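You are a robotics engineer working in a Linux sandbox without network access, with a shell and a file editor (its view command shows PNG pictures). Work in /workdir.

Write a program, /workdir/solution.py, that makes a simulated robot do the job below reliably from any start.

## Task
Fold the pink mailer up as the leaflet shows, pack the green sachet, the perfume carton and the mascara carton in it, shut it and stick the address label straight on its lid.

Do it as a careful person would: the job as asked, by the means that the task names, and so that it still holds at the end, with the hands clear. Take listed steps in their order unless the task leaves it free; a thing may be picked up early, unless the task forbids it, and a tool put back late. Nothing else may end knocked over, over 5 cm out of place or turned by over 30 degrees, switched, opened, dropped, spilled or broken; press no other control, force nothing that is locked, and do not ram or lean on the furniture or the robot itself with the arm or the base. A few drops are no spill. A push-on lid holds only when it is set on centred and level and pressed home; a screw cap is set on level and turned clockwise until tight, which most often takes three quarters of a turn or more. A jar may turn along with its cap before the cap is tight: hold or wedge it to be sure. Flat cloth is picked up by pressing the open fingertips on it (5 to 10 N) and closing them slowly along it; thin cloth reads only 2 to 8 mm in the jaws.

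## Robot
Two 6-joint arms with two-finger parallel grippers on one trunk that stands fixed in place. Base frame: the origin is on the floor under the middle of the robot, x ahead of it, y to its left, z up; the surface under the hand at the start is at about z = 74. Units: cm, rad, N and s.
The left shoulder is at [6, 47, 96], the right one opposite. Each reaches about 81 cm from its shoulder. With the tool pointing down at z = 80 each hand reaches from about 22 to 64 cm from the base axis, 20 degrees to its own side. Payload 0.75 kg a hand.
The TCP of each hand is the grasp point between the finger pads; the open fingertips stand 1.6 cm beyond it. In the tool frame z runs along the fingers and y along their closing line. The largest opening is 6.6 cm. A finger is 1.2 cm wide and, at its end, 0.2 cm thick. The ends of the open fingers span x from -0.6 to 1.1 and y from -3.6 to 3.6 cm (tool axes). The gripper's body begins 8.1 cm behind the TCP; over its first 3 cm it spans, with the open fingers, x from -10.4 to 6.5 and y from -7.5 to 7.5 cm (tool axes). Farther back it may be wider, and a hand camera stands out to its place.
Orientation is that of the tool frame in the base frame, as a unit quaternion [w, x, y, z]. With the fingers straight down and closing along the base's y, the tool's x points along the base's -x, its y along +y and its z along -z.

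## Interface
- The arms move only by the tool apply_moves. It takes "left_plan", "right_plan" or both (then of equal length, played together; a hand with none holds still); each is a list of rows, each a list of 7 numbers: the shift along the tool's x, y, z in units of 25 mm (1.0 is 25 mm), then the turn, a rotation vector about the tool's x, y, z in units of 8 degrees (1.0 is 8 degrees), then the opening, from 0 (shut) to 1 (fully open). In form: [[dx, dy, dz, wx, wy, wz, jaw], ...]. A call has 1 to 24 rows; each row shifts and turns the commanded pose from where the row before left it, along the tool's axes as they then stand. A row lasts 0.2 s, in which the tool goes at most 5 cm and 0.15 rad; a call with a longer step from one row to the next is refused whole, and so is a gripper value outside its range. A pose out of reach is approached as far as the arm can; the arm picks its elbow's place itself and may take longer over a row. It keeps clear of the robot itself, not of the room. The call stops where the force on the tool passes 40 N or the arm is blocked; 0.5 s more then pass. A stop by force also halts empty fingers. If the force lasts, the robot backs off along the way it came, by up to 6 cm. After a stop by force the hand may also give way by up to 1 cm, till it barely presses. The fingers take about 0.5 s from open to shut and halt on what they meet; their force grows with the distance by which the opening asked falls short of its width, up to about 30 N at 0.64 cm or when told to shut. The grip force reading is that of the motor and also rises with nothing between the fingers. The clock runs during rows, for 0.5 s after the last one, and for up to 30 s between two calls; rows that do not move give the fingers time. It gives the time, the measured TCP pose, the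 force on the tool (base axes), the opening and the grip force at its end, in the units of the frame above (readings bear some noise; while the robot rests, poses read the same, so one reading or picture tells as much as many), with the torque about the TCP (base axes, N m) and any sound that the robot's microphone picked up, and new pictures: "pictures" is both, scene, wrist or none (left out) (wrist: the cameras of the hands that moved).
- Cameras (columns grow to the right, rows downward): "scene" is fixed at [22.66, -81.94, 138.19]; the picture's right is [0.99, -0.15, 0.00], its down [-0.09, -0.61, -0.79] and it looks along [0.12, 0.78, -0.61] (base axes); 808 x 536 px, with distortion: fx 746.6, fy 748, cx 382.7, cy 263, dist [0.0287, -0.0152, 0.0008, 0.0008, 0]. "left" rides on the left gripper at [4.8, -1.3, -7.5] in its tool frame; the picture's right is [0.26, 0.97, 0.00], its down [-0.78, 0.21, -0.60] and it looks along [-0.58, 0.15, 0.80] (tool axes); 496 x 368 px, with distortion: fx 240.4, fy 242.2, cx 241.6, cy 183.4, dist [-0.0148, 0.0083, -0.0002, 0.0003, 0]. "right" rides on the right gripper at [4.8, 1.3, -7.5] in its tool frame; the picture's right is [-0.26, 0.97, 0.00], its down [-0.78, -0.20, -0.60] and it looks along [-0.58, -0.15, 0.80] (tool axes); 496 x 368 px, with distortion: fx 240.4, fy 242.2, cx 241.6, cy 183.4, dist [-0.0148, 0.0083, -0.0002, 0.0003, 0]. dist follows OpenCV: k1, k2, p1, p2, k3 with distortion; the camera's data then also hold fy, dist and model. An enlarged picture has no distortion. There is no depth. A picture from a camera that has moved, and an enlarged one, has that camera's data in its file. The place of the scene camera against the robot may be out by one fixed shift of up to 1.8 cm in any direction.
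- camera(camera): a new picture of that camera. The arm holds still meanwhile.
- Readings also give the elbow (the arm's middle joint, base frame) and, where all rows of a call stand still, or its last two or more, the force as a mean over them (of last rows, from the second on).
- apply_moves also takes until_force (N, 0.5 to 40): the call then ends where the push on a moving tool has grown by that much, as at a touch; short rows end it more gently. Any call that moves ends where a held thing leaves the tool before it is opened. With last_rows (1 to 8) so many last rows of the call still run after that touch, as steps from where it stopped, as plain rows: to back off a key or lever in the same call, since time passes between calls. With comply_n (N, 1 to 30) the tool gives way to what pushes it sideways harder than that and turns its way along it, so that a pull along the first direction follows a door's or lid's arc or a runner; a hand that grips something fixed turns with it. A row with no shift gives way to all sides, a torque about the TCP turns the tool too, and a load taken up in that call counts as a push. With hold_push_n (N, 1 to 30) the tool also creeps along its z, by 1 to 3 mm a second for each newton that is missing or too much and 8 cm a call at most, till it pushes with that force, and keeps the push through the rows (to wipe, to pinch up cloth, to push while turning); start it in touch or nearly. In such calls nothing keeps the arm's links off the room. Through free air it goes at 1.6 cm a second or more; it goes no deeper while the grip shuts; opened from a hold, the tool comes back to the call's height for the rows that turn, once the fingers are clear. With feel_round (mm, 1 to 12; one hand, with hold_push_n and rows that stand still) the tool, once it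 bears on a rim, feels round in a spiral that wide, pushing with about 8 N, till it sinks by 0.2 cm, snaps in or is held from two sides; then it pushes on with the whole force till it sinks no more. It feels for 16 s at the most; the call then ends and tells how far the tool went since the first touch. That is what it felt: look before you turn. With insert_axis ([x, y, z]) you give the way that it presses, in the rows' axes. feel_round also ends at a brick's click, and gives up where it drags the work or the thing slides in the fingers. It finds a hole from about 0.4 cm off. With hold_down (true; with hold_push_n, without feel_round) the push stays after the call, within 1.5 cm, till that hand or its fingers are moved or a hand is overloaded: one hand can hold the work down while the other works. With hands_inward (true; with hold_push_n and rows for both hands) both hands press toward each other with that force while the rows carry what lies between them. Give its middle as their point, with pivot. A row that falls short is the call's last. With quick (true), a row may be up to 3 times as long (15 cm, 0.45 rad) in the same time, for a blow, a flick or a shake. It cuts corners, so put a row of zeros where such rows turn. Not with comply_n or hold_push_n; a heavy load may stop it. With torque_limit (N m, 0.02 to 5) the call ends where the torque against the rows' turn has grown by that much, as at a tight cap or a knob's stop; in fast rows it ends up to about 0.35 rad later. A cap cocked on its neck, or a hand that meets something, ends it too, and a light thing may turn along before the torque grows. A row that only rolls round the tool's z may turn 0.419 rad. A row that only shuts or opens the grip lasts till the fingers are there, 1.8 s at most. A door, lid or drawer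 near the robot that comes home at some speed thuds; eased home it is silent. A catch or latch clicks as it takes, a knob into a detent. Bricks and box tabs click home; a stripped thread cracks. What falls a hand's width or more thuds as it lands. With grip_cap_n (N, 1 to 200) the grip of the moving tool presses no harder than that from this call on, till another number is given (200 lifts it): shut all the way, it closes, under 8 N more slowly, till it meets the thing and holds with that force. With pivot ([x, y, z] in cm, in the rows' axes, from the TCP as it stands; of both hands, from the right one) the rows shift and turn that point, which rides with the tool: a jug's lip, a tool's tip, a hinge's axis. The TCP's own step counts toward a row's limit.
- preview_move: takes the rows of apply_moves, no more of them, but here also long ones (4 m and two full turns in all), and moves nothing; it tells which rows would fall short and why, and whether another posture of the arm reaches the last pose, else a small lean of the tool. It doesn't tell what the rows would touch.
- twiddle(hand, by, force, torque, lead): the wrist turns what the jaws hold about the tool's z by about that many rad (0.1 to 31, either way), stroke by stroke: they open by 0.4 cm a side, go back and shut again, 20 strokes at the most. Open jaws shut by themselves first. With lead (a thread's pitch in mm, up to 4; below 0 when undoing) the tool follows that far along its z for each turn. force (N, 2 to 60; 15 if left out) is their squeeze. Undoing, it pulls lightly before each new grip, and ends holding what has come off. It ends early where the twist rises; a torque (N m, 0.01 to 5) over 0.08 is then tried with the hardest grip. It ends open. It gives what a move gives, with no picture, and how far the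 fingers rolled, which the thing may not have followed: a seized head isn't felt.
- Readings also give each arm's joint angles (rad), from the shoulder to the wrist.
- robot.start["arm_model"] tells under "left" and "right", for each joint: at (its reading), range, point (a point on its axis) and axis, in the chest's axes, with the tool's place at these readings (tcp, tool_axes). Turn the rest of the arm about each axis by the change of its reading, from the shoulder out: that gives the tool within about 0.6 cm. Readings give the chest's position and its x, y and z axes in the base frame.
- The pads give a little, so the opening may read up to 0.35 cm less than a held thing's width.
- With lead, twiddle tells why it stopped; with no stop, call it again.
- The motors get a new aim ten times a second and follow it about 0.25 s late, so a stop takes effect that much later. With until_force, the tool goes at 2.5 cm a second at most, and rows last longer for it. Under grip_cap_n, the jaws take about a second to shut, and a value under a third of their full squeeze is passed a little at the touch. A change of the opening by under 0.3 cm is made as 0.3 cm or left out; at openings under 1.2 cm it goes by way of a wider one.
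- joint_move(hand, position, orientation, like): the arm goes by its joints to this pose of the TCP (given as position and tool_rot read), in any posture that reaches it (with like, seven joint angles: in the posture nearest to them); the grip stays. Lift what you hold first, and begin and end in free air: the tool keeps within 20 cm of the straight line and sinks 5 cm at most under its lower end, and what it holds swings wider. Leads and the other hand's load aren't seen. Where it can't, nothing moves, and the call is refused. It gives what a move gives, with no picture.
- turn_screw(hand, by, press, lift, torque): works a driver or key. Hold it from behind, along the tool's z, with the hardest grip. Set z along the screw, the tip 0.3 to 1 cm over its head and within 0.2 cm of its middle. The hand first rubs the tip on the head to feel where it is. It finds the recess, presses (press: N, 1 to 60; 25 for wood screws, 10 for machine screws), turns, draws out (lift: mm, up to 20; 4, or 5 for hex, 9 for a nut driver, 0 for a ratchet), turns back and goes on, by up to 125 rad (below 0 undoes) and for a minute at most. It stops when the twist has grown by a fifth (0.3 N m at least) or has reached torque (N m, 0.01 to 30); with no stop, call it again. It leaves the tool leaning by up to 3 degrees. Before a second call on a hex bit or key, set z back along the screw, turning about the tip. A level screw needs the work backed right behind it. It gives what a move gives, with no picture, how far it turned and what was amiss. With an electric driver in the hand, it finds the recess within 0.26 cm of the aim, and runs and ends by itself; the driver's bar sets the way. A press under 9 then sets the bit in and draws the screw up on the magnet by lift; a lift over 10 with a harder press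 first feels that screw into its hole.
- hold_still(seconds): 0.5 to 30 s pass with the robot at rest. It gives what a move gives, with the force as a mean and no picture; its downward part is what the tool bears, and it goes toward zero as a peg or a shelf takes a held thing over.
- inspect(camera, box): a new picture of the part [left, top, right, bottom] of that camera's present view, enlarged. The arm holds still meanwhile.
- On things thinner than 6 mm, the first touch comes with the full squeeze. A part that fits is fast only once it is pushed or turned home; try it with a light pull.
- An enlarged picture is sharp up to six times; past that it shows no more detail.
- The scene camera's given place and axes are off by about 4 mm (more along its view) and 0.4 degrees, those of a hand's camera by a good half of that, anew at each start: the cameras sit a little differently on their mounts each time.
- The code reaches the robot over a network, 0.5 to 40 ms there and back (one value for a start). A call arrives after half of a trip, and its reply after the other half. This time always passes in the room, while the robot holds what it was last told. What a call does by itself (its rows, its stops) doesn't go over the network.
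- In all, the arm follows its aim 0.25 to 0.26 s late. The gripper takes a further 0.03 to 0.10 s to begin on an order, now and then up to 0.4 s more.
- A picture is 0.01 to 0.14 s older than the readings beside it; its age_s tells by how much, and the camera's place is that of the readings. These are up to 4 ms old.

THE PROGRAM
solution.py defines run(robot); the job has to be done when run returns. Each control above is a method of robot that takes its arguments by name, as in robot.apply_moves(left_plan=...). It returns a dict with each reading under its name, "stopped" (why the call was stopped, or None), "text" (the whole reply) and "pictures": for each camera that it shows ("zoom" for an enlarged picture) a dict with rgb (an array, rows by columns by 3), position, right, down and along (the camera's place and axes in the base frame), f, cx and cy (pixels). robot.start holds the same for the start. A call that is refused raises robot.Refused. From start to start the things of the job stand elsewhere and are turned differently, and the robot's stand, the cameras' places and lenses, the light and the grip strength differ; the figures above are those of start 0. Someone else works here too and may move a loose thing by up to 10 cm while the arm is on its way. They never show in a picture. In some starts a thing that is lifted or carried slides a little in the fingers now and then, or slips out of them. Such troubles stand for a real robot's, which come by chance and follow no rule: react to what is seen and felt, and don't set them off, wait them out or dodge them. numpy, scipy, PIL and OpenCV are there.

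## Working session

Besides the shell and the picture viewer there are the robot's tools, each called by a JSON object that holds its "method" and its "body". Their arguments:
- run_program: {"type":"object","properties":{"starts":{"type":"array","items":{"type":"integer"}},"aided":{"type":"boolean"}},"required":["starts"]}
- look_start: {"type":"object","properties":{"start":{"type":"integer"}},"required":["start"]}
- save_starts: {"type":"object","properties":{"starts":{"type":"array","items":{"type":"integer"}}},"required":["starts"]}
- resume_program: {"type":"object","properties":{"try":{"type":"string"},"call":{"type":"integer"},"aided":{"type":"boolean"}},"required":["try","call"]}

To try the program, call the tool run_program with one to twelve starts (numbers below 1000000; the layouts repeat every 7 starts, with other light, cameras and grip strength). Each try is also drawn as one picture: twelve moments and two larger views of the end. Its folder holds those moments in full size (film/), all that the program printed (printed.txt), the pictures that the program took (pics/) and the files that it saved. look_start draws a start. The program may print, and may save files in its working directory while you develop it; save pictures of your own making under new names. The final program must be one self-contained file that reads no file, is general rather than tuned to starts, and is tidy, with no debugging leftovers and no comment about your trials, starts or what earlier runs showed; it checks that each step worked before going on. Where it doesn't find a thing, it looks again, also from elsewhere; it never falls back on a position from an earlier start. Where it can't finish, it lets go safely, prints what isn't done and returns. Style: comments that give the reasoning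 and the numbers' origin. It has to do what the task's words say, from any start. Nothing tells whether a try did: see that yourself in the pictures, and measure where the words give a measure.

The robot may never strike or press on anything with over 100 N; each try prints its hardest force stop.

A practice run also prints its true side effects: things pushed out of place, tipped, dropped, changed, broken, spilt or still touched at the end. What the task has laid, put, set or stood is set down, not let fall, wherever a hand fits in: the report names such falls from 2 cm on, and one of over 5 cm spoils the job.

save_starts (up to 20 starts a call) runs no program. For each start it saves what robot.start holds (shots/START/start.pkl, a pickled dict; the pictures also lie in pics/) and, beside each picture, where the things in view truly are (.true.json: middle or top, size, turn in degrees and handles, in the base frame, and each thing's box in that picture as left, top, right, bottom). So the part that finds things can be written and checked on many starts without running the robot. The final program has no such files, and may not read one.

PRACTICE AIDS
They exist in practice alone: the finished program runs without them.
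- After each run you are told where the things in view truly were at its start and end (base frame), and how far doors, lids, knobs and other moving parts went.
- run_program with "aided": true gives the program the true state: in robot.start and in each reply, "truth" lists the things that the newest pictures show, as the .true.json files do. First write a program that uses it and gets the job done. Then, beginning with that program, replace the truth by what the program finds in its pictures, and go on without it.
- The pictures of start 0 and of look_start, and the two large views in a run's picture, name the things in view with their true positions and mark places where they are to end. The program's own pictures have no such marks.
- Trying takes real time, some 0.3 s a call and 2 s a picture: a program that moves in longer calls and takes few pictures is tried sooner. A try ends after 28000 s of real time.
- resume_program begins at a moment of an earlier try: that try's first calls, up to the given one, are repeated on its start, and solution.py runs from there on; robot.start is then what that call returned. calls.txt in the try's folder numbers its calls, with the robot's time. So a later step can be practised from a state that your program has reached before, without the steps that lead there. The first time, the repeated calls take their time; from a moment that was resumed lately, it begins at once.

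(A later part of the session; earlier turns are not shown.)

```bash
cd /workdir/dev; cat p5_rig.py p5b_park.py d_dev.py
```

```text
class Blocked(Exception):
    """The robot stopped a move before its end."""


# A waypoint in the base frame: the place midway between the fingertips, the tool's axes, the opening,
# the push wanted on the surroundings (N), and the most the tips may travel in a row on the way there.
Way = namedtuple("Way", "tip R jaw push step")


class Rig:
    """Moves the true fingertips along waypoints, through the estimated errors of the arms."""

    def __init__(self, robot):
        self.robot, self.last, self.belief, self.clicks = robot, robot.start, Belief(), 0
        self.white = {name: table_colour(picture) for name, picture in robot.start["pictures"].items()}
        self.fingers, self.empty_grip = True, 0.0       # both are the left hand's, measured by calibrate()
        self.command = {hand: read_pose(self.last, hand) for hand in HANDS}
        self.jaw = dict.fromkeys(HANDS, 1.0)
        self.q, self.lag, self.way, self.rows = {}, {}, {}, {}
        self.drop_plans()

    def drop_plans(self):
        """Forget what is queued; the next waypoints start from where the hands are."""
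        for hand in HANDS:
            self.q[hand], self.lag[hand], self.rows[hand] = read_joints(self.last, hand), np.zeros(6), []
            self.way[hand] = Way(*self.pose(hand), self.jaw[hand], np.zeros(3), 1)

    def pose(self, hand):
        p, R = true_chain(hand, read_joints(self.last, hand), self.belief.x)[:2]
        return p + R @ TIP, R

    def frame(self):
        x, y, yaw = self.belief.x[:3]
        return vec(x, y, TABLE), rz(yaw)

    def folds(self, hand):
        """The fold angles in degrees, those of the side panels being the ones on this hand's side."""
        return {name.replace(hand + " ", ""): deg(self.belief.x[5 + i]) for i, name in enumerate(NAMES) if i}

    def width(self, hand):
        return self.last[hand + "_grip_width"]

    def expect(self, hand, **folds):
        for name, angle in folds.items():
            self.belief.expect(panel_index(hand, name.replace("_", " ")), rad(angle))

    def settle(self, hand, **folds):
        for name, angle in folds.items():
            self.belief.settle(panel_index(hand, name.replace("_", " ")), rad(angle))

    def expect_pose(self, pose):
        self.belief.x[:3] = pose

    def at(self, hand, place, lean, jaw, finger=0, push=(0, 0, 0), step=4.0, frame=None):
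        """A waypoint in the mailer's frame, mirrored so that one description serves both hands.

        place and push are (toward the lid, toward this hand's side, up from the table). lean is
        (azimuth, tilt, roll) as for tool(), the azimuth counted from the lid's direction toward the
        other hand's side. finger 1 or -1 puts that finger's tip at the place; with roll 90, finger 1
        is the lower one."""
        origin, B = frame or self.frame()
        s = SIDE[hand]
        mirror = np.diag([1, s, 1])
        R = B @ mirror @ (tool(*lean) if isinstance(lean, tuple) else lean) @ mirror
        tip = origin + B @ (vec(*place) * (1, s, 1)) - R[:, 1] * s * finger * HALF_OPEN * jaw
        return Way(tip, R, jaw, B @ (vec(*push) * (1, s, 1)), step)

    def motor_angles(self, hand, tip, R):
        """The joint readings at which the true fingertips are at this pose."""
        e = self.belief.x[ARM[hand]]
        B, S = rotv(e[9:12]), SHOULDER[hand]
        for _ in range(3):      # where a wrist joint ends on its stop, the lean gives way and the tips keep their place
            q = joints(hand, S + (tip - R @ TIP - S - e[6:9]) @ B, B.T @ R) - e[:6]
            past = (abs(q) > 2.6) & (q * self.q[hand] < -5)     # just past a stop: stay there rather than spin round
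            q = np.clip(q - 2 * np.pi * np.sign(q) * past, LOWEST, HIGHEST)
            p, R = true_chain(hand, q, self.belief.x)[:2]
            miss = norm(p + R @ TIP - tip)
            if miss < 0.05:
                break
        if miss > 3:
            self.drop_plans()
            raise Blocked(f"the {hand} hand cannot reach {tip.round(1)}")
        return q

    def add_row(self, hand, tip, R, jaw, push):
        q = self.motor_angles(hand, tip, R)
        # Friction leaves each joint behind its command by LAG, and a push bends it by torque / STIFFNESS.
        self.lag[hand] = np.clip(self.lag[hand] + 2 * (q - self.q[hand]), -LAG, LAG)
        self.q[hand] = q
        points, axes = chain(hand, q)[2:]
        bent = q + self.lag[hand] - SAG + np.cross(axes, (tip - points) / 100) @ push / STIFFNESS
        goal = chain(hand, np.clip(bent, LOWEST, HIGHEST))[:2]
        self.rows[hand].append((*goal, float(jaw)))

    def queue(self, hand, path):
        """The tips go in straight lines. The tool turns as the joints would, which keeps the wrist in its range."""
        for b in path:
            a = self.way[hand]
            start, end = self.motor_angles(hand, a.tip, a.R), self.motor_angles(hand, b.tip, b.R)

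            def axes(t):
                return true_chain(hand, start + (end - start) * t, self.belief.x)[1]

            turn = max(6 * norm(logr(axes(t / 6).T @ axes((t + 1) / 6))) for t in range(6))
            count = int(max(norm(b.tip - a.tip) / b.step, turn / 0.135, abs(end - start).max() / 0.25, norm(b.push - a.push) / 8) - 1e-6) + 1
            for t in np.arange(1, count + 1) / count:
                tip, jaw, push = (u + (v - u) * t for u, v in ((a.tip, b.tip), (a.jaw, b.jaw), (a.push, b.push)))
                self.add_row(hand, tip, axes(t), np.clip(jaw, 0, 1), push)
            self.way[hand] = b

    def plan(self, ways):
        """Queue {hand: waypoints}; the hands set out together, after all that was queued before."""
        for hand, path in ways.items():
            self.queue(hand, path)
        self.pause(0)

    def pause(self, rows):
        length = max(map(len, self.rows.values())) + rows
        for hand, queued in self.rows.items():
            queued += [queued[-1] if queued else (*self.command[hand], float(self.way[hand].jaw))] * (length - len(queued))

    def call(self, name, **arguments):
        reply = getattr(self.robot, name)(**arguments)
        self.last = {**self.last, "pictures": {}, **reply}
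        self.clicks += sum(line.count("click") for line in reply["text"].splitlines() if line.startswith("heard"))
        return reply

    def steps_to(self, goals):
        """Rows that take both commanded poses to these, split so that none passes 5 cm or 0.15 rad."""
        moves = {hand: (goals[hand][0] - p, logr(A.T @ goals[hand][1])) for hand, (p, A) in self.command.items()}
        parts = int(max(max(norm(shift) / 4.9, norm(turn) / 0.148) for shift, turn in moves.values())) + 1
        rows = [{hand: [*map(float, shift @ self.command[hand][1] @ rotv(turn * i / parts) / 2.5 / parts),
                        *map(float, deg(turn) / 8 / parts), goals[hand][2]] for hand, (shift, turn) in moves.items()} for i in range(parts)]
        return rows

    def play(self, pictures=None, chunk=24, carrying=False, **options):
        """Send the queued rows. A picture is up to 0.14 s older than its readings, so a still row precedes it."""
        self.pause(1 if pictures else 0)
        todo = [dict(zip(HANDS, goals)) for goals in zip(*(self.rows[hand] for hand in HANDS))]
        self.rows, slides = {hand: [] for hand in HANDS}, 0
        while todo:
            rows, done, before = [], [], self.command
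            for goals in todo:
                more = self.steps_to(goals)
                if rows and len(rows) + len(more) > chunk:
                    break
                rows += more
                done.append(len(rows))
                self.command = {hand: goals[hand][:2] for hand in HANDS}
            if pictures and len(done) == len(todo):
                options["pictures"] = pictures
            try:
                reply = self.call("apply_moves", **{hand + "_plan": [row[hand] for row in rows] for hand in HANDS}, **options)
            except self.robot.Refused as refusal:
                self.command = before
                self.drop_plans()
                raise Blocked(str(refusal))
            trouble = reply["stopped"] or ("out of reach" in reply["text"] and "a pose was out of reach")
            stop = re.search(r"stopped in row (\d+)", reply["text"])
            last = min(int(stop[1]), len(rows)) if stop else len(rows)
            self.jaw = {hand: rows[max(last - 1, 0)][hand][6] for hand in HANDS}
            if trouble:
                # After a stop the robot takes the measured poses as the commanded ones.
                self.command = {hand: read_pose(self.last, hand) for hand in HANDS}
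                done, slides = [n for n in done if n < last], slides + 1
                # Card that slides between the fingers while it is being folded is no mishap: go on from here.
                if carrying or "left the tool" not in trouble or slides > 4:
                    self.drop_plans()
                    raise Blocked(trouble)
            todo = todo[len(done):]

    def views(self):
        """The newest pictures by camera, each aimed as the estimate has it."""
        views = {name: View(picture, self.white[name], *((name, read_joints(self.last, name)) if name in HANDS else ()))
                 for name, picture in self.last["pictures"].items()}
        for view in views.values():
            aim(view, self.belief.x)
        return views

    def glance(self, **options):
        """Finish the queued moves and take pictures."""
        self.play("both", **options)
        return self.views()

    def look(self, **options):
        """Finish the queued moves and bring the estimate of the mailer up to date."""
        self.belief.track(list(self.glance(**options).values()))


class Unfinished(Exception):
    """A step of the job could not be done."""


OTHER = {"left": "right", "right": "left"}
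ramp = np.interp
# Place and lean from which each hand's camera sees the whole box, clear of the open lid and of the goods;
# the second pair looks from further forward, for what the first does not show.
OUTLOOKS = (((-2, 23, 17), (90, 8, 0)), ((-7, 18, 19), (70, 0, 0)))
CALIBRATION_POSES = (((4, 13, 16), (90, 15, 90)), ((4, 12, 14), (90, 60, 170)), ((2, 14, 15), (90, 8, 0)))


def rise(rig, hand, height):
    """Waypoints that let a push off gently and then lift the hand."""
    way = rig.way[hand]
    return [way._replace(tip=way.tip + UP * z, push=np.zeros(3), step=step) for z, step in ((1, 1), (height, 3))]


def park(rig, place=OUTLOOKS[0][0], lean=OUTLOOKS[0][1]):
    """Lift both hands over the walls, take them out to their sides before they turn, and look."""
    origin, axes = rig.frame()
    for hand in HANDS:
        u, v, z = (rig.way[hand].tip - origin) @ axes * (1, SIDE[hand], 1)
        if z < 9 or rig.way[hand].push.any():
            rig.queue(hand, rise(rig, hand, max(10 - z, 1)))
        if v < 17:
            clear = rig.at(hand, (u + 0.5 * (place[0] - u) * (u < 5), 17, max(z, 13)), lean, 1)
            rig.queue(hand, [rig.way[hand]._replace(tip=clear.tip, step=4)])
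        rig.queue(hand, [rig.at(hand, place, lean, 1)])
    rig.look()


def back_off(rig):
    """After a stop: ease the grips and draw the fingers back along their own length."""
    for hand in HANDS:
        way = rig.way[hand]._replace(jaw=min(1, (rig.width(hand) + 2) / (2 * HALF_OPEN)), push=np.zeros(3))
        rig.queue(hand, [way, way, way, way._replace(tip=way.tip - 5 * way.R[:, 2] + UP, step=1.5)])
    rig.play(grip_cap_n=200)


def withdraw(rig, blocked=False):
    """Park and look, also after a stop. A fold that was worked on and does not show calls for a second outlook."""
    for _ in range(3):
        try:
            if blocked:
                back_off(rig)
            park(rig)
            if rig.belief.unseen():
                park(rig, *OUTLOOKS[1])
            return
        except Blocked as stop:
            print("stopped while withdrawing:", stop)
            blocked = True
    raise Unfinished("the hands could not be taken clear")


def achieve(rig, goal, done, *steps, tries=3):
    """Do the steps, each from the parked hands, until done() confirms the goal in a fresh look."""
    for _ in range(tries):
        if done():
            return
        try:
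            for step in steps:
                step(rig)
                withdraw(rig)
        except Blocked as stop:
            print(f"trouble with {goal}: {stop}")
            withdraw(rig, blocked=True)
    if not done():
        raise Unfinished(goal)


def calibrate(rig):
    """Find the flat blank. Its known outline, seen in several postures, gives the errors of arms and cameras."""
    belief, views = rig.belief, rig.views()
    for hand in HANDS:
        belief.sight_fingers(views[hand])
    for spread in (14, 26, None):
        views = list(views.values())
        for view in views:
            aim(view, belief.x)
        area, belief.x[:3] = best_match(views, [view.evidence for view in views], 2 * HALF, [(outline, 1) for outline in OUTLINE])
        if area > 500:      # half of the blank's area, seen by one camera
            break
        if spread is None:
            raise Unfinished("finding the mailer")
        rig.plan({hand: [rig.at(hand, (38, spread, 24), (90, 0, 0), 1, frame=(TABLE * UP, np.eye(3)))] for hand in HANDS})
        views = rig.glance()
    # The hands' cameras start out up to 9 degrees from where they are read, so they are turned onto the blank first.
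    turns = [belief.swivel(view, 9 if view.hand else 2) for view in views]
    belief.x, belief.cov = belief.fit(views, None, turns, (1.5, 1.2, 1, 0.8, 0.6, 0.4, 0.3, 0.2, 0.2))
    for place, lean in CALIBRATION_POSES:
        rig.plan({hand: [rig.at(hand, place, lean, 1, frame=(rig.frame()[0], np.eye(3)))] for hand in HANDS})
        views = rig.glance()
        rig.fingers &= views["left"].robot > 0
        views = list(views.values())
        belief.x, belief.cov = belief.fit(views, None, [belief.swivel(view, 4) for view in views])
    rig.fingers = cv2.dilate(rig.fingers.astype(np.uint8), np.ones((9, 9), np.uint8)) > 0
    rig.plan({"left": [rig.way["left"]._replace(jaw=0)]})
    rig.pause(4)
    rig.play()
    rig.empty_grip = rig.last["left_gripper_force"]

SHORT={n:(n[0].upper() if n[0] in 'lr' and ' ' in n else '')+{'front':'F','back':'B','lid':'Lid','flap':'Flap','outer':'o','top':'t','inner':'i','front ear':'fe','back ear':'be','wing':'w','floor':''}[n.split(' ',1)[1] if ' ' in n else n] for n in NAMES}
def fmt(v): return ' '.join(f'{a:.1f}' for a in v)
def angles(st,seen=NAMES,old=None): return ' '.join(f'{SHORT[n]}{"=" if n in seen else "?"}{deg(st[5+i]):.0f}' for i,n in enumerate(NAMES) if i and (abs(deg(st[5+i]))>1.5 if old is None else abs(deg(st[5+i]-old[5+i]))>1))
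import sys,builtins
LOG=None
def log(*a):
    global LOG
    if LOG is None: LOG=open('log.txt','a')
    builtins.print(*a,file=LOG,flush=True)
def print(*a):
    builtins.print(*a); log('>>',*a)
def caller():
    f=sys._getframe(2); out=[]
    while f and len(out)<2:
        if f.f_code.co_name not in('play','look','glance','call','<lambda>'): out.append(f.f_code.co_name)
        f=f.f_back
    return '<'.join(out)
Plain=Rig
class Dev(Plain):
    """logs the estimate beside the truth; resumable"""
    shown=None; job=0
    def __init__(s,robot):
        s.n=0; s.hist=[]; s.true=np.zeros(22); s.things={}
        super().__init__(robot)
        if robot.start['clock']>0:
            best=None
            for f in sorted(glob.glob('/workdir/runs/*/hist3.pkl'))[-100:]:
                for e in pickle.load(open(f,'rb')):
                    d=abs(e[0]-robot.start['clock'])*.02+np.abs(np.array(e[1])-robot.start['left_position']).sum()+np.abs(np.array(e[2])-robot.start['right_position']).sum()
                    if best is None or d<=best[0]: best=(d,e)
            d=pickle.loads(best[1][3]); print('resume',round(best[0],2),best[1][4])
            s.belief.__dict__.update(d.pop('belief')); s.way={h:Way(*w) for h,w in d.pop('way').items()}; s.__dict__.update(d)
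        s.upd()
    def upd(s):
        if 'truth' in s.last:
            s.true=truth_state(s.last['truth'],s.true)
    def mark(s,name):
        d={k:v for k,v in s.__dict__.items() if k not in('robot','last','belief','way','hist','rows')}
        d.update(belief=dict(s.belief.__dict__),way={h:tuple(w) for h,w in s.way.items()},job=s.job)
        s.hist.append((s.last['clock'],s.last['left_position'],s.last['right_position'],pickle.dumps(d),name)); pickle.dump(s.hist,open('hist3.pkl','wb'))
        log('== mark',name,'call',s.n,'t',s.last['clock'])
    def call(s,name,**k):
        r=super().call(name,**k); s.n+=1; s.upd()
        if r.get('pictures'):
            pickle.dump({**{k:v for k,v in s.last.items() if k!='arm_model'},'x':s.belief.x.copy(),'belief':dict(s.belief.__dict__),'white':s.white,'true':s.true.copy(),'where':caller()},open(f'pic{s.n:03d}.pkl','wb'))
        extra=[l for l in r['text'].split('\n') if any(w in l for w in('short','stopped','sound','click','heard'))]
        if extra: log('  !!',extra)
        if name=='apply_moves':
            o,B=s.frame(); line=f"{s.n} {s.last['clock']:.0f} {caller()}"
            for h in HANDS:
                if np.abs(np.array(k[h+'_plan'])[:,:6]).sum()>1e-6 or abs(k[h+'_plan'][-1][6]-s.jaw[h])>.01: line+=f" {h[0]} {fmt((s.pose(h)[0]-o)@B*vec(1,SIDE[h],1))} F {' '.join('%.0f'%f for f in s.last[h+'_wrist_force']@B*vec(1,SIDE[h],1))} w{s.last[h+'_grip_width']:.1f}/{s.last[h+'_gripper_force']:.0f};"
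            if 'truth' in s.last:
                m=[t for t in s.last['truth'] if t['name']=='pink mailer']
                seen=[TN.get(t['name'][12:]) for t in s.last['truth']]; old=s.shown
                s.shown=s.true.copy() if old is None else np.where(abs(deg(s.true-old))>1,s.true,old)
                line+=' '+angles(s.true,seen,old)+' | '+fmt(s.true[:3]*vec(1,1,57.3))+' '.join(f" z{t['centre'][2]} t{t['tilt']}" for t in m if t['tilt'] or t['centre'][2]>74.2)
                for t in s.last['truth']:
                    if not t['name'].startswith('pink mailer') and 'centre' in t:
                        now=np.r_[t['centre'],(t.get('yaw') or 0)/10,(t.get('tilt') or 0)/10]; was=s.things.get(t['name'])
                        if was is not None and abs(now-was).max()>.3: line+=f" <{t['name'][:7]} {fmt((now[:3]-(*s.true[:2],74))@rz(s.true[2]))} y{t.get('yaw')} t{t.get('tilt')}>"
                        if was is None or abs(now-was).max()>.3: s.things[t['name']]=now
            log(line)
        return r
    def look(s,**k):
        t=time.process_time(); super().look(**k); x=s.belief.x
        if 'truth' in s.last:
            seen=[TN.get(t['name'][12:]) for t in s.last['truth']]
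            log(f'   LOOK {time.process_time()-t:.1f}s pose err',fmt((x[:3]-s.true[:3])*vec(1,1,57.3)),'|',' '.join(f'{SHORT[n]} {deg(x[5+i]):.0f}/{deg(s.true[5+i]):.0f}{"" if n in seen else "?"}' for i,n in enumerate(NAMES) if i and abs(deg(x[5+i]-s.true[5+i]))>3),'| unseen',[SHORT[NAMES[p]] for p in s.belief.worked])
        else: log('   LOOK',fmt(x[:3]*vec(1,1,57.3)),angles(x),'| unseen',[SHORT[NAMES[p]] for p in s.belief.worked])
_withdraw=withdraw
def withdraw(rig,blocked=False):
    _withdraw(rig,blocked); rig.mark(f'job{rig.job}')
STOP_AFTER=99
def run(robot):
    import traceback
    rig=Dev(robot)
    for number,(name,step) in enumerate(JOB):
        if number<rig.job: continue
        if number>STOP_AFTER: return
        rig.job=number
        try: step(rig)
        except (Unfinished,Blocked) as trouble:
            print('gave up on',trouble,'at',rig.n); return
        except Exception:
            print(traceback.format_exc()); return
        rig.job=number+1; rig.mark('done '+name); print('done:',name,rig.n,round(rig.last['clock']))
```

```bash
cd /workdir/dev; cat p6_fold.py
```

```text
BENCH = vec(38.5, 1.0, 0.0)     # x, y, yaw at which both arms reach every panel and clear the stand
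SIDE_BENCH = {"right": vec(37, 3, 0), "left": vec(35.5, -0.5, 0)}
FLOOR_SPOT, FLOOR_LEAN = (-1, 2.6), (88, 19, 270)


def press(rig, hand, place, lean, force, jaw=0, above=3.0):
    """Waypoints that bring a hand down on the card, to hold it to the table."""
    return [rig.at(hand, (*place, above), lean, jaw), rig.at(hand, (*place, 0.7), lean, jaw, step=2),
            rig.at(hand, (*place, 0.3), lean, jaw, push=(0, 0, -force), step=1)]


def swing(hinge, radius, angle, behind=0.0):
    """Distance out and height of a point on a panel raised by angle, or behind its outer face."""
    c, s = np.cos(rad(angle)), np.sin(rad(angle))
    return hinge + radius * c + behind * s, HALF + radius * s - behind * c


def stands_at(rig, goal, slack):
    return norm((rig.belief.x[:3] - goal) * (1, 1, 20)) < slack


def square_up(rig, goal):
    start = rig.belief.x[:3].copy()
    spots = {hand: ((3 if rig.folds(hand)["back"] < 45 else 0, 13), (90, 25, 90)) for hand in HANDS
             if sum(rig.folds(hand)[name] for name in ("outer", "top", "inner")) < 15}
    for hand in [hand for hand in HANDS if hand not in spots][:1]:
        rig.queue(hand, [rig.at(hand, (*place, 11), FLOOR_LEAN, 0) for place in ((-3, 14), FLOOR_SPOT)])
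        spots[hand] = FLOOR_SPOT, FLOOR_LEAN
    rig.plan({hand: press(rig, hand, place, (lean[0] + SIDE[hand] * deg(start[2]), *lean[1:]), 14) for hand, (place, lean) in spots.items()})
    steps = int(max(norm((goal - start)[:2]), 13 * abs(start[2] - goal[2])) / 1.5) + 1
    for t in np.arange(1, steps + 1) / steps:
        x, y, yaw = start + (goal - start) * t
        for hand, (place, lean) in spots.items():
            way = rig.way[hand]
            tip = rig.at(hand, (*place, 0.3), lean, 0, frame=(vec(x, y, TABLE), rz(yaw))).tip
            drag = 6 * (tip - way.tip) / norm(tip - way.tip)
            rig.queue(hand, [way._replace(tip=tip, push=drag - 14 * UP, step=2)])
    rig.pause(2)
    rig.plan({hand: rise(rig, hand, 5) for hand in spots})
    rig.expect_pose(goal)


def hold(rig, hand, place, lean, force=15):
    """Press the card to the table with the shut fingertips, once the hand hovers over the place."""
    rig.plan({hand: press(rig, hand, place, lean, 10)[1:]})
    rig.pause(1)
    brace(rig, hand, np.zeros(3), force)


def brace(rig, hand, against, force=15):
    """The holder pushes back by most of what the other hand pushes; the table's friction takes the rest."""
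    rig.queue(hand, [rig.way[hand]._replace(push=-0.6 * against * vec(1, 1, 0) - force * UP)])


def check_pinch(rig, hand, layers, what):
    """Shut jaws read 0.2 cm on one layer of card and 0.6 cm on two."""
    if rig.width(hand) < 0.3 * layers - 0.2:
        raise Blocked(f"the {hand} hand missed {what}")


def blend(start, goal, t):
    return {**start, **{name: start[name] + (angle - start[name]) * t for name, angle in goal.items()}}


def slope(R, away):
    """The angle by which a panel with these axes has risen from the table, 0 to 360 degrees."""
    return (deg(np.arctan2(R[2] @ away, away @ R @ away)) + 45) % 360 - 45


Edge = namedtuple("Edge", "panel u v lean finger")
FRONT_EDGE = Edge("front", -11.9, 3, lambda angle: tool(0, 5, -90), -1)
WING_EDGE = Edge("wing", 17.6, 13.55, lambda angle: ry(-rad(10)) @ tool(90, 5, 90), 1)
SIDE_EDGE = Edge("inner", 0, 22.33, lambda angle: tool(90, ramp(angle, (15, 50), (5, 20)), 90), 1)
PRY_PUSH = 13


def edge_at(edge, folds):
    """The place of an edge, the way from its hinge out to it when flat, and the angle by which its panel has risen."""
    p, R = locate(folds, *edge[:3])
    away = AWAY[panel_index("left", edge.panel)]
    return p, away, (deg(np.arctan2(R[2] @ away, away @ R @ away)) + 45) % 360 - 45


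def over_edge(rig, hand, edge, above=4.0, step=4.0):
    p, away, angle = edge_at(edge, rig.folds(hand))
    return rig.at(hand, p + 1.3 * away + above * UP, edge.lean(angle), 1, edge.finger, step=step)


def pry(rig, hand, edge, goal):
    """One open finger's pad pushes level against a panel's edge and carries it up by friction."""
    folds = rig.folds(hand)
    (start, away, first), last = edge_at(edge, folds), edge_at(edge, blend(folds, goal, 1))[2]
    bite, force = np.clip(start[2] - HALF, 0, 1.7), PRY_PUSH * ramp(first, (2, 5), (1, 0.85))

    def at(angle, clear, push, step):
        p, lean = edge_at(edge, blend(folds, goal, (angle - first) / (last - first)))[0], edge.lean(angle)
        depth, pad = ramp(angle, (35, 70), (bite, 1.7)), lean[:, 2] @ away / lean[2, 2]
        p += away * (clear - depth * min(pad, np.tan(rad(90 - max(angle, 1))))) - UP * (depth + HALF)
        return rig.at(hand, (*p[:2], max(p[2], 0.05)), lean, 1, edge.finger, push, step)

    def inward(angle):
        return -away * force * (ramp(angle, (3, 6, 20, 30, 45, 90), (0.85, 1, 1, 0.85, 0.65, 0.4))
                                * ramp(angle - first, (0, 30), (ramp(first, (5, 30), (1, 0.2)), 1)))

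    down = -6 * UP * (bite < 1.5)
    rig.plan({hand: [over_edge(rig, hand, edge, 0.4 - bite, 2), at(first, 1.1, down, 1)]})
    rig.play()
    rig.queue(hand, [at(first, 0, inward(first) + down, 0.4)])
    brace(rig, OTHER[hand], rig.way[hand].push)
    rig.play()
    if (rig.pose(hand)[0] - rig.way[hand].tip)[:2] @ rig.way[hand].push[:2] > 2 * norm(inward(first)):
        raise Blocked(f"the {hand} finger rode over the edge")
    angle = first
    while angle < last:
        angle = min(last, angle + np.clip(0.35 * angle, 2.5, 12))
        rig.queue(hand, [at(angle, 0, inward(angle) + UP * ramp(angle, (10, 20), (1, -1)), 0.4 if angle < 30 else 0.9)])
        brace(rig, OTHER[hand], rig.way[hand].push)
        rig.pause(0)
    rig.expect(hand, **goal)
    rig.play(chunk=8)


def sprung(folds):
    """Where creases come to rest after being folded this far."""
    return {name: max(0, 0.55 * (angle - 11)) for name, angle in folds.items()}


def let_go(rig, hand, edge, goal):
    """Ease the panel back to where it will rest, and lift the finger clear."""
    brace(rig, OTHER[hand], np.zeros(3))
    rig.expect(hand, **sprung(goal))
    rig.plan({hand: [over_edge(rig, hand, edge, above, 1.5) for above in (0, 3)]})
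    rig.plan({OTHER[hand]: rise(rig, OTHER[hand], 2)})


def lift_edge(rig, hand, edge, goal, spot, lean, enough):
    """Pry until the edge rests at least this high. A finger that slips off leaves a slight set, which
    gives the next try a deeper bite."""
    holder = OTHER[hand]
    for attempt in range(7):
        rig.plan({hand: [over_edge(rig, hand, edge)], holder: [rig.at(holder, (*spot, 3), lean, 0)]})
        rig.look()
        if edge_at(edge, rig.folds(hand))[0][2] - HALF >= enough + (0 if attempt else 0.5):
            return
        try:
            hold(rig, holder, spot, lean)
            pry(rig, hand, edge, goal)
        except Blocked as stop:
            print(f"prying the {edge.panel} panel again: {stop}")
        let_go(rig, hand, edge, goal)
    raise Blocked(f"the {edge.panel} panel would not lift")


def crease_front(rig):
    lean = (95, 44, 90)
    rig.plan({"left": [rig.at("left", (-6, 6, 10), FRONT_EDGE.lean(0), 1)], "right": [rig.at("right", (4.5, 9, 6), lean, 0)]})
    lift_edge(rig, "left", FRONT_EDGE, {"front": 33}, (4.5, -0.5), lean, 0.3)


def crease_wing(rig):
    lean = (80, 40, 90)
    rig.plan({"left": [rig.at("left", (4, 14, 10), (70, 20, 40), 1)], "right": [rig.at("right", (8, 5, 6), lean, 0)]})
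    lift_edge(rig, "left", WING_EDGE, {"wing": 45}, (17, 3), lean, 0.9)


def raise_back(rig):
    hand, holder, low, spot, radius = "left", "right", (10, 41, -90), (0.0, -3), 10.8
    u, start = 5.66 + radius, rig.folds(hand)["back"]

    def lean(angle):
        bend, skew = ramp(angle, (0, 40, 95), (34, 26, 0)), ramp(angle, (0, 40, 95, 125, 148), (-3, 10, 26, 26, 33))
        return ry(-rad(min(angle, 141))) @ rx(rad(bend)) @ rz(-rad(skew)) @ tool(90, 90, 270)

    def at(angle, jaw=1, push=None, step=1.8, v=8.2):
        out, z = swing(5.66, radius, angle, HALF)
        if push is None:
            push = (-3 * np.sin(rad(angle)), -2, 3 * np.cos(rad(angle)))
        return rig.at(hand, (out, v, z), lean(angle), jaw, -1, push=push, step=step)

    rig.plan({hand: [rig.at(hand, (u, 16, 12), (90, 40, 130), 1), rig.at(hand, (u, 17, 9), lean(0), 1, -1)],
              holder: [rig.at(holder, (2, 9, 9), (60, 25, -30), 0), rig.at(holder, (0, 3, 8), (10, 25, -90), 0), rig.at(holder, (*spot, 3), low, 0)]})
    rig.look()
    if start < 15:
        rig.plan({hand: [rig.at(hand, (u, 14.5, 0.6), lean(0), 1, -1, step=2)]})
        way_in = [rig.at(hand, (u, v, 0.05), lean(0), 1, -1, push=(0, -inward, -2), step=0.9) for v, inward in ((13.5, 0), (8.4, 3))]
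    else:
        way_in = [at(start - 10, v=17, step=3), at(start - 10)]
    hold(rig, holder, spot, low, 13)
    rig.plan({hand: way_in})
    rig.pause(1)
    rig.play()
    rig.plan({hand: [at(angle) for angle in (6, 15, 25, 40, 60, 78, 93, 104) if angle > start - 10]})
    rig.expect(hand, back=104, wing=10)
    rig.play()
    rig.plan({hand: [at(104, jaw, v=5.8) for jaw in (1, 0.75, 0.5, 0.25, 0)]})
    rig.pause(2)

    def held(angle, force, step=1.8):
        return at(angle, 0, (0, -0.2 * force, -force), step, 5.8)

    rig.plan({hand: [held(106, 9)]})
    rig.play()
    check_pinch(rig, hand, 1, "the lid")
    rig.plan({holder: rise(rig, holder, 1)})
    rig.pause(1)
    rig.play()
    rig.plan({holder: [rig.at(holder, (-4.5, -1, 2.5), (10, 40, -90), 0), rig.at(holder, (-4.5, 20, 5), (10, 38, -90), 0)]})
    rig.play()
    for angle, force in ((125, 9), (141, 10), (148, 12)):
        rig.plan({hand: [held(angle, force, 1)]})
        rig.expect(hand, back=angle)
        rig.play()
    rig.call("hold_still", seconds=6)
    rig.plan({hand: [held(angle, force) for angle, force in ((125, 9), (110, 8), (95, 6), (85, 3))]})
    rig.expect(hand, back=85, back_ear=-10)
    rig.expect(holder, back_ear=-10)
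    rig.play()
    out, z = swing(5.66, radius, 84)
    rig.plan({hand: [rig.at(hand, (out, 5.8, z), lean(84), 0.7)]})
    rig.pause(2)
    rig.plan({hand: [rig.at(hand, (out, 17, z + 5), lean(84), 0.7)]})


def raise_front(rig):
    hand, holder, spot, lean = "left", "right", (2, 7.6), (85, 43, 90)
    edge = FRONT_EDGE._replace(v=-2.3)
    rig.plan({hand: [rig.at(hand, (-7, 12, 12), edge.lean(0), 1)], holder: [rig.at(holder, (-1, 16, 9), lean, 0)]})
    rig.plan({hand: [over_edge(rig, hand, edge)], holder: [rig.at(holder, (*spot, 3), lean, 0)]})
    rig.look()
    hold(rig, holder, spot, lean)
    pry(rig, hand, edge, {"front": 85})

    def go(angle, force):
        p, R = locate({"front": angle}, "front", -10.2, edge.v, HALF)
        rig.queue(hand, [rig.at(hand, p, (0, ramp(angle, (90, 130), (5, 15)), -90), ramp(angle, (100, 140), (1, 0.3)), -1, force * R[:, 2], 1.2)])
        brace(rig, holder, rig.way[hand].push)
        rig.pause(0)

    for angle in (100, 115, 130, 140, 148):
        go(angle, 7)
    rig.expect(hand, front=146)
    rig.play()
    rig.call("hold_still", seconds=6)
    for angle, force in ((130, 4), (110, 2), (90, 0), (70, 0)):
        go(angle, force)
    for side in HANDS:
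        rig.expect(side, front=84, front_ear=-12)
    rig.plan({hand: rise(rig, hand, 5), holder: [rig.at(holder, (0, 9, 3), lean, 0)]})


EAR_IN = 75


def take_places(rig, hand, way):
    """From the parked hands: this one turns beside the box and goes to its way, the other hovers over the floor."""
    holder = OTHER[hand]
    rig.plan({hand: [way._replace(tip=rig.at(hand, (-4, 19, 13), FLOOR_LEAN, 0).tip), way],
              holder: [rig.at(holder, place, FLOOR_LEAN, 0) for place in ((-3, 14, 12), (*FLOOR_SPOT, 9), (*FLOOR_SPOT, 3))]})


def fold_ear(rig, hand, ear):
    end, jaws, azimuths = (1, (0.6, 0.35, 0.5), (98, 86, 71)) if ear == "back ear" else (-1, (0.6, 0, 0), (82, 82, 92))
    folds = rig.folds(hand)

    def at(angle, beyond=0.0, clear=0.0, force=0.0, step=1.5):
        radius = ramp(angle, (100, 150), (4.3, 3.2)) + beyond
        p, R = locate({**folds, ear: angle}, ear, end * 6.8, 8.98 + radius, 0.2 + clear)
        lean = ramp(angle, (20, 100, 150), azimuths) + end * max(0, -angle), 53, ramp(angle, (80, 120), (0, 15 * (end > 0)))
        return rig.at(hand, (*p[:2], max(p[2], 1.3)), lean, ramp(angle, (50, 100, 150), jaws), end, force * R[:, 2], step)

    start = folds[ear]
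    rig.plan({hand: [way._replace(tip=way.tip + z * UP) for way, z in
                     ((at(start, 2.5, 1.3, step=4), 2.7), (at(start, clear=1.3), 1.5), (at(start, clear=1.3), 0))]})
    rig.play()
    rig.plan({hand: [at(a, force=2) for a in np.linspace(start, 152, 9)]})
    rig.expect(hand, **{ear: 152})
    rig.play(chunk=3)
    rig.call("hold_still", seconds=4)
    rig.plan({hand: [at(a) for a in (130, 100)] + [rig.at(hand, (0, 16, 5), (90, 52, 0), rig.way[hand].jaw, step=3)]})
    rig.expect(hand, **{ear: 90})
    rig.play()


def fold_ears(rig, hand):
    take_places(rig, hand, rig.at(hand, (0, 16, 6), (90, 52, 0), 0.8))
    rig.look()
    hold(rig, OTHER[hand], FLOOR_SPOT, FLOOR_LEAN)
    for ear in ("back ear", "front ear"):
        if rig.folds(hand)[ear] < EAR_IN:
            fold_ear(rig, hand, ear)
    rig.expect(hand, front=76, back=69)


def straighten(rig, hand):
    holder, lean = OTHER[hand], (90, 19, 270)
    take_places(rig, hand, rig.at(hand, (-9, 9, 10), lean, 0))
    hold(rig, holder, FLOOR_SPOT, FLOOR_LEAN)

    def front(angle, step):
        return rig.at(hand, locate({"front": angle}, "front", -10.3, 7, 0.8)[0], lean, 0, step=step)

    def back(angle, v, step):
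        return rig.at(hand, locate({"back": angle, "lid": 0, "wing": 0}, "wing", 18, v, 0.8)[0], lean, 0, step=step)

    rig.plan({hand: [front(60, 3), front(95, 1)]})
    rig.play()
    rig.call("hold_still", seconds=3)
    rig.plan({hand: [front(70, 0.7), rig.at(hand, (-8, 12, 10), lean, 0), rig.at(hand, (-2, 17, 12), lean, 0), back(52, 16.5, 4), back(52, 12, 3), back(93, 12, 1.5)]})
    rig.play()
    rig.call("hold_still", seconds=3)
    rig.plan({hand: [back(72, 12, 0.7), back(68, 17, 3)]})
    rig.expect(hand, front=86, back=85)


def crease_side(rig, hand):
    take_places(rig, hand, over_edge(rig, hand, SIDE_EDGE, above=7))
    lift_edge(rig, hand, SIDE_EDGE, {"outer": 10, "top": 45, "inner": 45}, FLOOR_SPOT, FLOOR_LEAN, 3.5)


def lift_side(rig, hand):
    holder = OTHER[hand]

    def at(outer, inner, jaw, clear=0.0, beyond=0.0, step=1.5):
        p, R = locate({"outer": outer, "top": 0, "inner": inner}, "inner", 0, 20.2 + beyond, clear)
        return rig.at(hand, p, (90, 90 - outer - inner, 90), jaw, step=step)

    def deep(outer, top, jaw, beyond=0.0, step=1.5):
        p, R = locate({"outer": outer, "top": top}, "top", -3.8, 15.15 + beyond)
        return rig.at(hand, p, R @ rz(rad(10)) @ tool(90, 90, 90), jaw, step=step)

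    rig.plan({hand: [at(0, 70, 1, 1.2, 5, 3)]})
    hold(rig, holder, FLOOR_SPOT, FLOOR_LEAN)
    rig.plan({hand: [at(0, 70, 1, 1.2, -0.3), at(0, 70, 0.6, 0.5), at(0, 70, 0.3), at(0, 70, 0)]})
    rig.pause(2)
    rig.play()
    check_pinch(rig, hand, 1, "the inner wall")
    rig.plan({hand: [at(outer, inner, 0) for outer, inner in ((10, 68), (22, 60), (35, 45), (60, 10))]})
    rig.expect(hand, outer=60, inner=10)
    rig.play()
    rig.plan({hand: [at(42, 5, 0), at(42, 5, 0.8)]})
    rig.pause(2)
    rig.expect(hand, outer=30, top=0, inner=20)
    rig.look()
    rig.plan({hand: [deep(42, 0, jaw) for jaw in (0.8, 0.5, 0.25, 0)]})
    rig.pause(2)
    rig.expect(hand, outer=42, inner=0)
    rig.play()
    rig.plan({hand: [deep(outer, top, 0, 0.5 * min(top / 88, 1)) for outer, top in ((36, 20), (24, 42), (9, 70), (3, 102))]})
    rig.expect(hand, outer=3, top=102)
    rig.play()
    rig.call("hold_still", seconds=6)
    rig.plan({hand: [deep(outer, top, 0, 0.5) for outer, top in ((30, 70), (50, 55))]})
    rig.expect(hand, outer=50, top=55)
    rig.play()
    rig.plan({hand: [deep(32, 60, 0, 0.5), deep(32, 60, 0.8, 0.5)]})
    rig.pause(2)
    rig.plan({hand: [deep(32, 60, 0.8, 9, 3)]})
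    rig.expect(hand, outer=25, top=56, inner=22)
    rig.look()


def side_way(rig, hand, v, z, tilt, width, inward=0.0, down=0.0, step=1.0):
    lean = rx(-rad(tilt)) @ ry(-rad(ramp(tilt, (10, 40, 55), (20, 10, 5)))) @ tool(90, 0, 90)
    return rig.at(hand, (-1.0, v, z), lean, width / (2 * HALF_OPEN), 1, (0, -inward, -down), step)


def raise_side(rig, hand):
    at = partial(side_way, rig, hand)
    rig.plan({hand: [at(19, 9, 30, 0, step=3), at(17.7, 1.5, 30, 0, step=2), at(15, 1.2, 38, 0)]})
    rig.play()
    rig.plan({hand: [at(13.5, 1.5, 42, 0, 1), at(11.5, 3.6, 42, 0, 2), at(9.5, 4.3, 42, 0, 3)]})
    rig.expect(hand, outer=90)
    rig.play()
    rig.call("hold_still", seconds=5)
    rig.plan({hand: [at(12, 4, 42, 0), at(15.5, 3.4, 42, 0), at(17.2, 3.4, 48, 4.8, step=2)]})
    rig.expect(hand, outer=50)
    rig.look()


def roll_side(rig, hand):
    holder, at = OTHER[hand], partial(side_way, rig, hand)
    rig.plan({hand: [at(v, z, tilt, 4.8, 1.5) for v, z, tilt in ((14, 3.4, 55), (12, 3.5, 55), (10.7, 3.8, 53))]
              + [at(9.5, 3.9, 48, 4.8, 2.5)]})
    rig.expect(hand, outer=90, inner=35)
    rig.play()
    rig.plan({hand: [at(9.5, 3.8, 33, 4.8, 2.5), at(9.5, 3.7, 18, 4.6, 2.5), at(9.5, 3.7, 18, 4.6)]})
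    rig.expect(hand, top=70, inner=47)
    rig.play()
    rig.plan({holder: rise(rig, holder, 8) + [rig.at(holder, (-3, 14, 11), FLOOR_LEAN, 0)]})
    rig.play()


def lock_side(rig, hand):
    """Squeeze the inner wall home and drag it down until both of its tabs click into the floor."""
    at, clicks = partial(side_way, rig, hand), rig.clicks

    def nip(z, tilt, width, down=0.0):
        return at(9.5 + (z - 6.5) * np.tan(rad(tilt)), z, tilt, width, 0, down, 0.6)

    rig.plan({hand: [at(9.5, 3.3, 5, 4), nip(2.8, -6, 3.4)]})
    for squeeze, grip in ((1.45, 9), (0, 12), (1.45, 14)):
        rig.plan({hand: [nip(2.6, -15, 2.8), nip(2.5, -15, 2.3)]})
        rig.expect(hand, top=75, inner=100)
        rig.play(grip_cap_n=200)
        rig.plan({hand: [nip(2.4, -15, 2, 3)._replace(jaw=squeeze / (2 * HALF_OPEN))]})
        rig.pause(3)
        rig.play()
        if rig.clicks < clicks + 2:
            rig.plan({hand: [nip(z, -15, 2.2, down)._replace(jaw=0) for z, down in ((2.1, 10), (1.3, 10 + grip))]})
            rig.pause(2)
            rig.play(grip_cap_n=grip)
        rig.plan({hand: [nip(1.5, -15, 2.8, 3)]})
        rig.pause(1)
        if rig.clicks >= clicks + 2:
            rig.plan({hand: [at(10.6, 2.5, -3, 4), at(11.3, 3, 0, 4.8), at(11.3, 9, 0, 4.8, step=2)]})
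            rig.expect(hand, outer=90, top=82, inner=97)
            rig.play(grip_cap_n=200)
            return
    raise Blocked("the tabs did not click")


def unroll_side(rig, hand):
    """Back out the way the hand came, with the box held down: a wall that springs open would cling to the fingers."""
    holder, at = OTHER[hand], partial(side_way, rig, hand)
    rig.plan({hand: [at(9.9, 2.8, -3, 3.6), at(9.8, 3.3, 5, 4), at(9.7, 3.6, 18, 4.6)]})
    rig.plan({holder: [rig.at(holder, (*FLOOR_SPOT, z), FLOOR_LEAN, 0) for z in (9, 3)]})
    rig.play(grip_cap_n=200)
    hold(rig, holder, FLOOR_SPOT, FLOOR_LEAN)
    rig.plan({hand: [at(9.7, 3.9, 48, 4.8), at(12, 3.5, 55, 4.8), at(17.2, 3.4, 48, 4.8, step=2)]})
    rig.expect(hand, outer=70, top=60, inner=80)
    rig.look()


def press_ridge(rig, hand):
    """Tabs that have only caught the rims of their slots go home under a push on the wall's top."""
    at, clicks = partial(side_way, rig, hand), rig.clicks
    rig.plan({hand: [at(15, 9, 25, 0, step=3)]})
    for v in (8.9, 8.55, 9.2):
        rig.plan({hand: [at(v, 8.2, 10, 0, step=2), at(v, 6.9, 10, 0, step=0.7), at(v, 6.6, 10, 0, down=20)]})
        rig.pause(2)
        rig.plan({hand: [at(v, 8.2, 10, 0)]})
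        rig.play()
        if rig.clicks >= clicks + 2:
            break
    rig.expect(hand, outer=90, top=82, inner=97)


def fold_side(rig, hand):
    """Take a side wall on from wherever it has got to."""
    if not stands_at(rig, SIDE_BENCH[hand], 1.5):
        square_up(rig, SIDE_BENCH[hand])
        withdraw(rig)
    if rig.folds(hand)["top"] < 25:
        crease_side(rig, hand)
        lift_side(rig, hand)
        if rig.folds(hand)["top"] < 25:
            raise Blocked("the top of the side wall did not crease")
    else:
        take_places(rig, hand, side_way(rig, hand, 20, 10, 30, 0, step=3))
        hold(rig, OTHER[hand], FLOOR_SPOT, FLOOR_LEAN)
    raise_side(rig, hand)
    roll_side(rig, hand)
    try:
        lock_side(rig, hand)
    except Blocked as stop:
        print(f"trouble locking the {hand} side wall: {stop}")
        unroll_side(rig, hand)
        if rig.folds(hand)["outer"] > 80:
            press_ridge(rig, hand)
```

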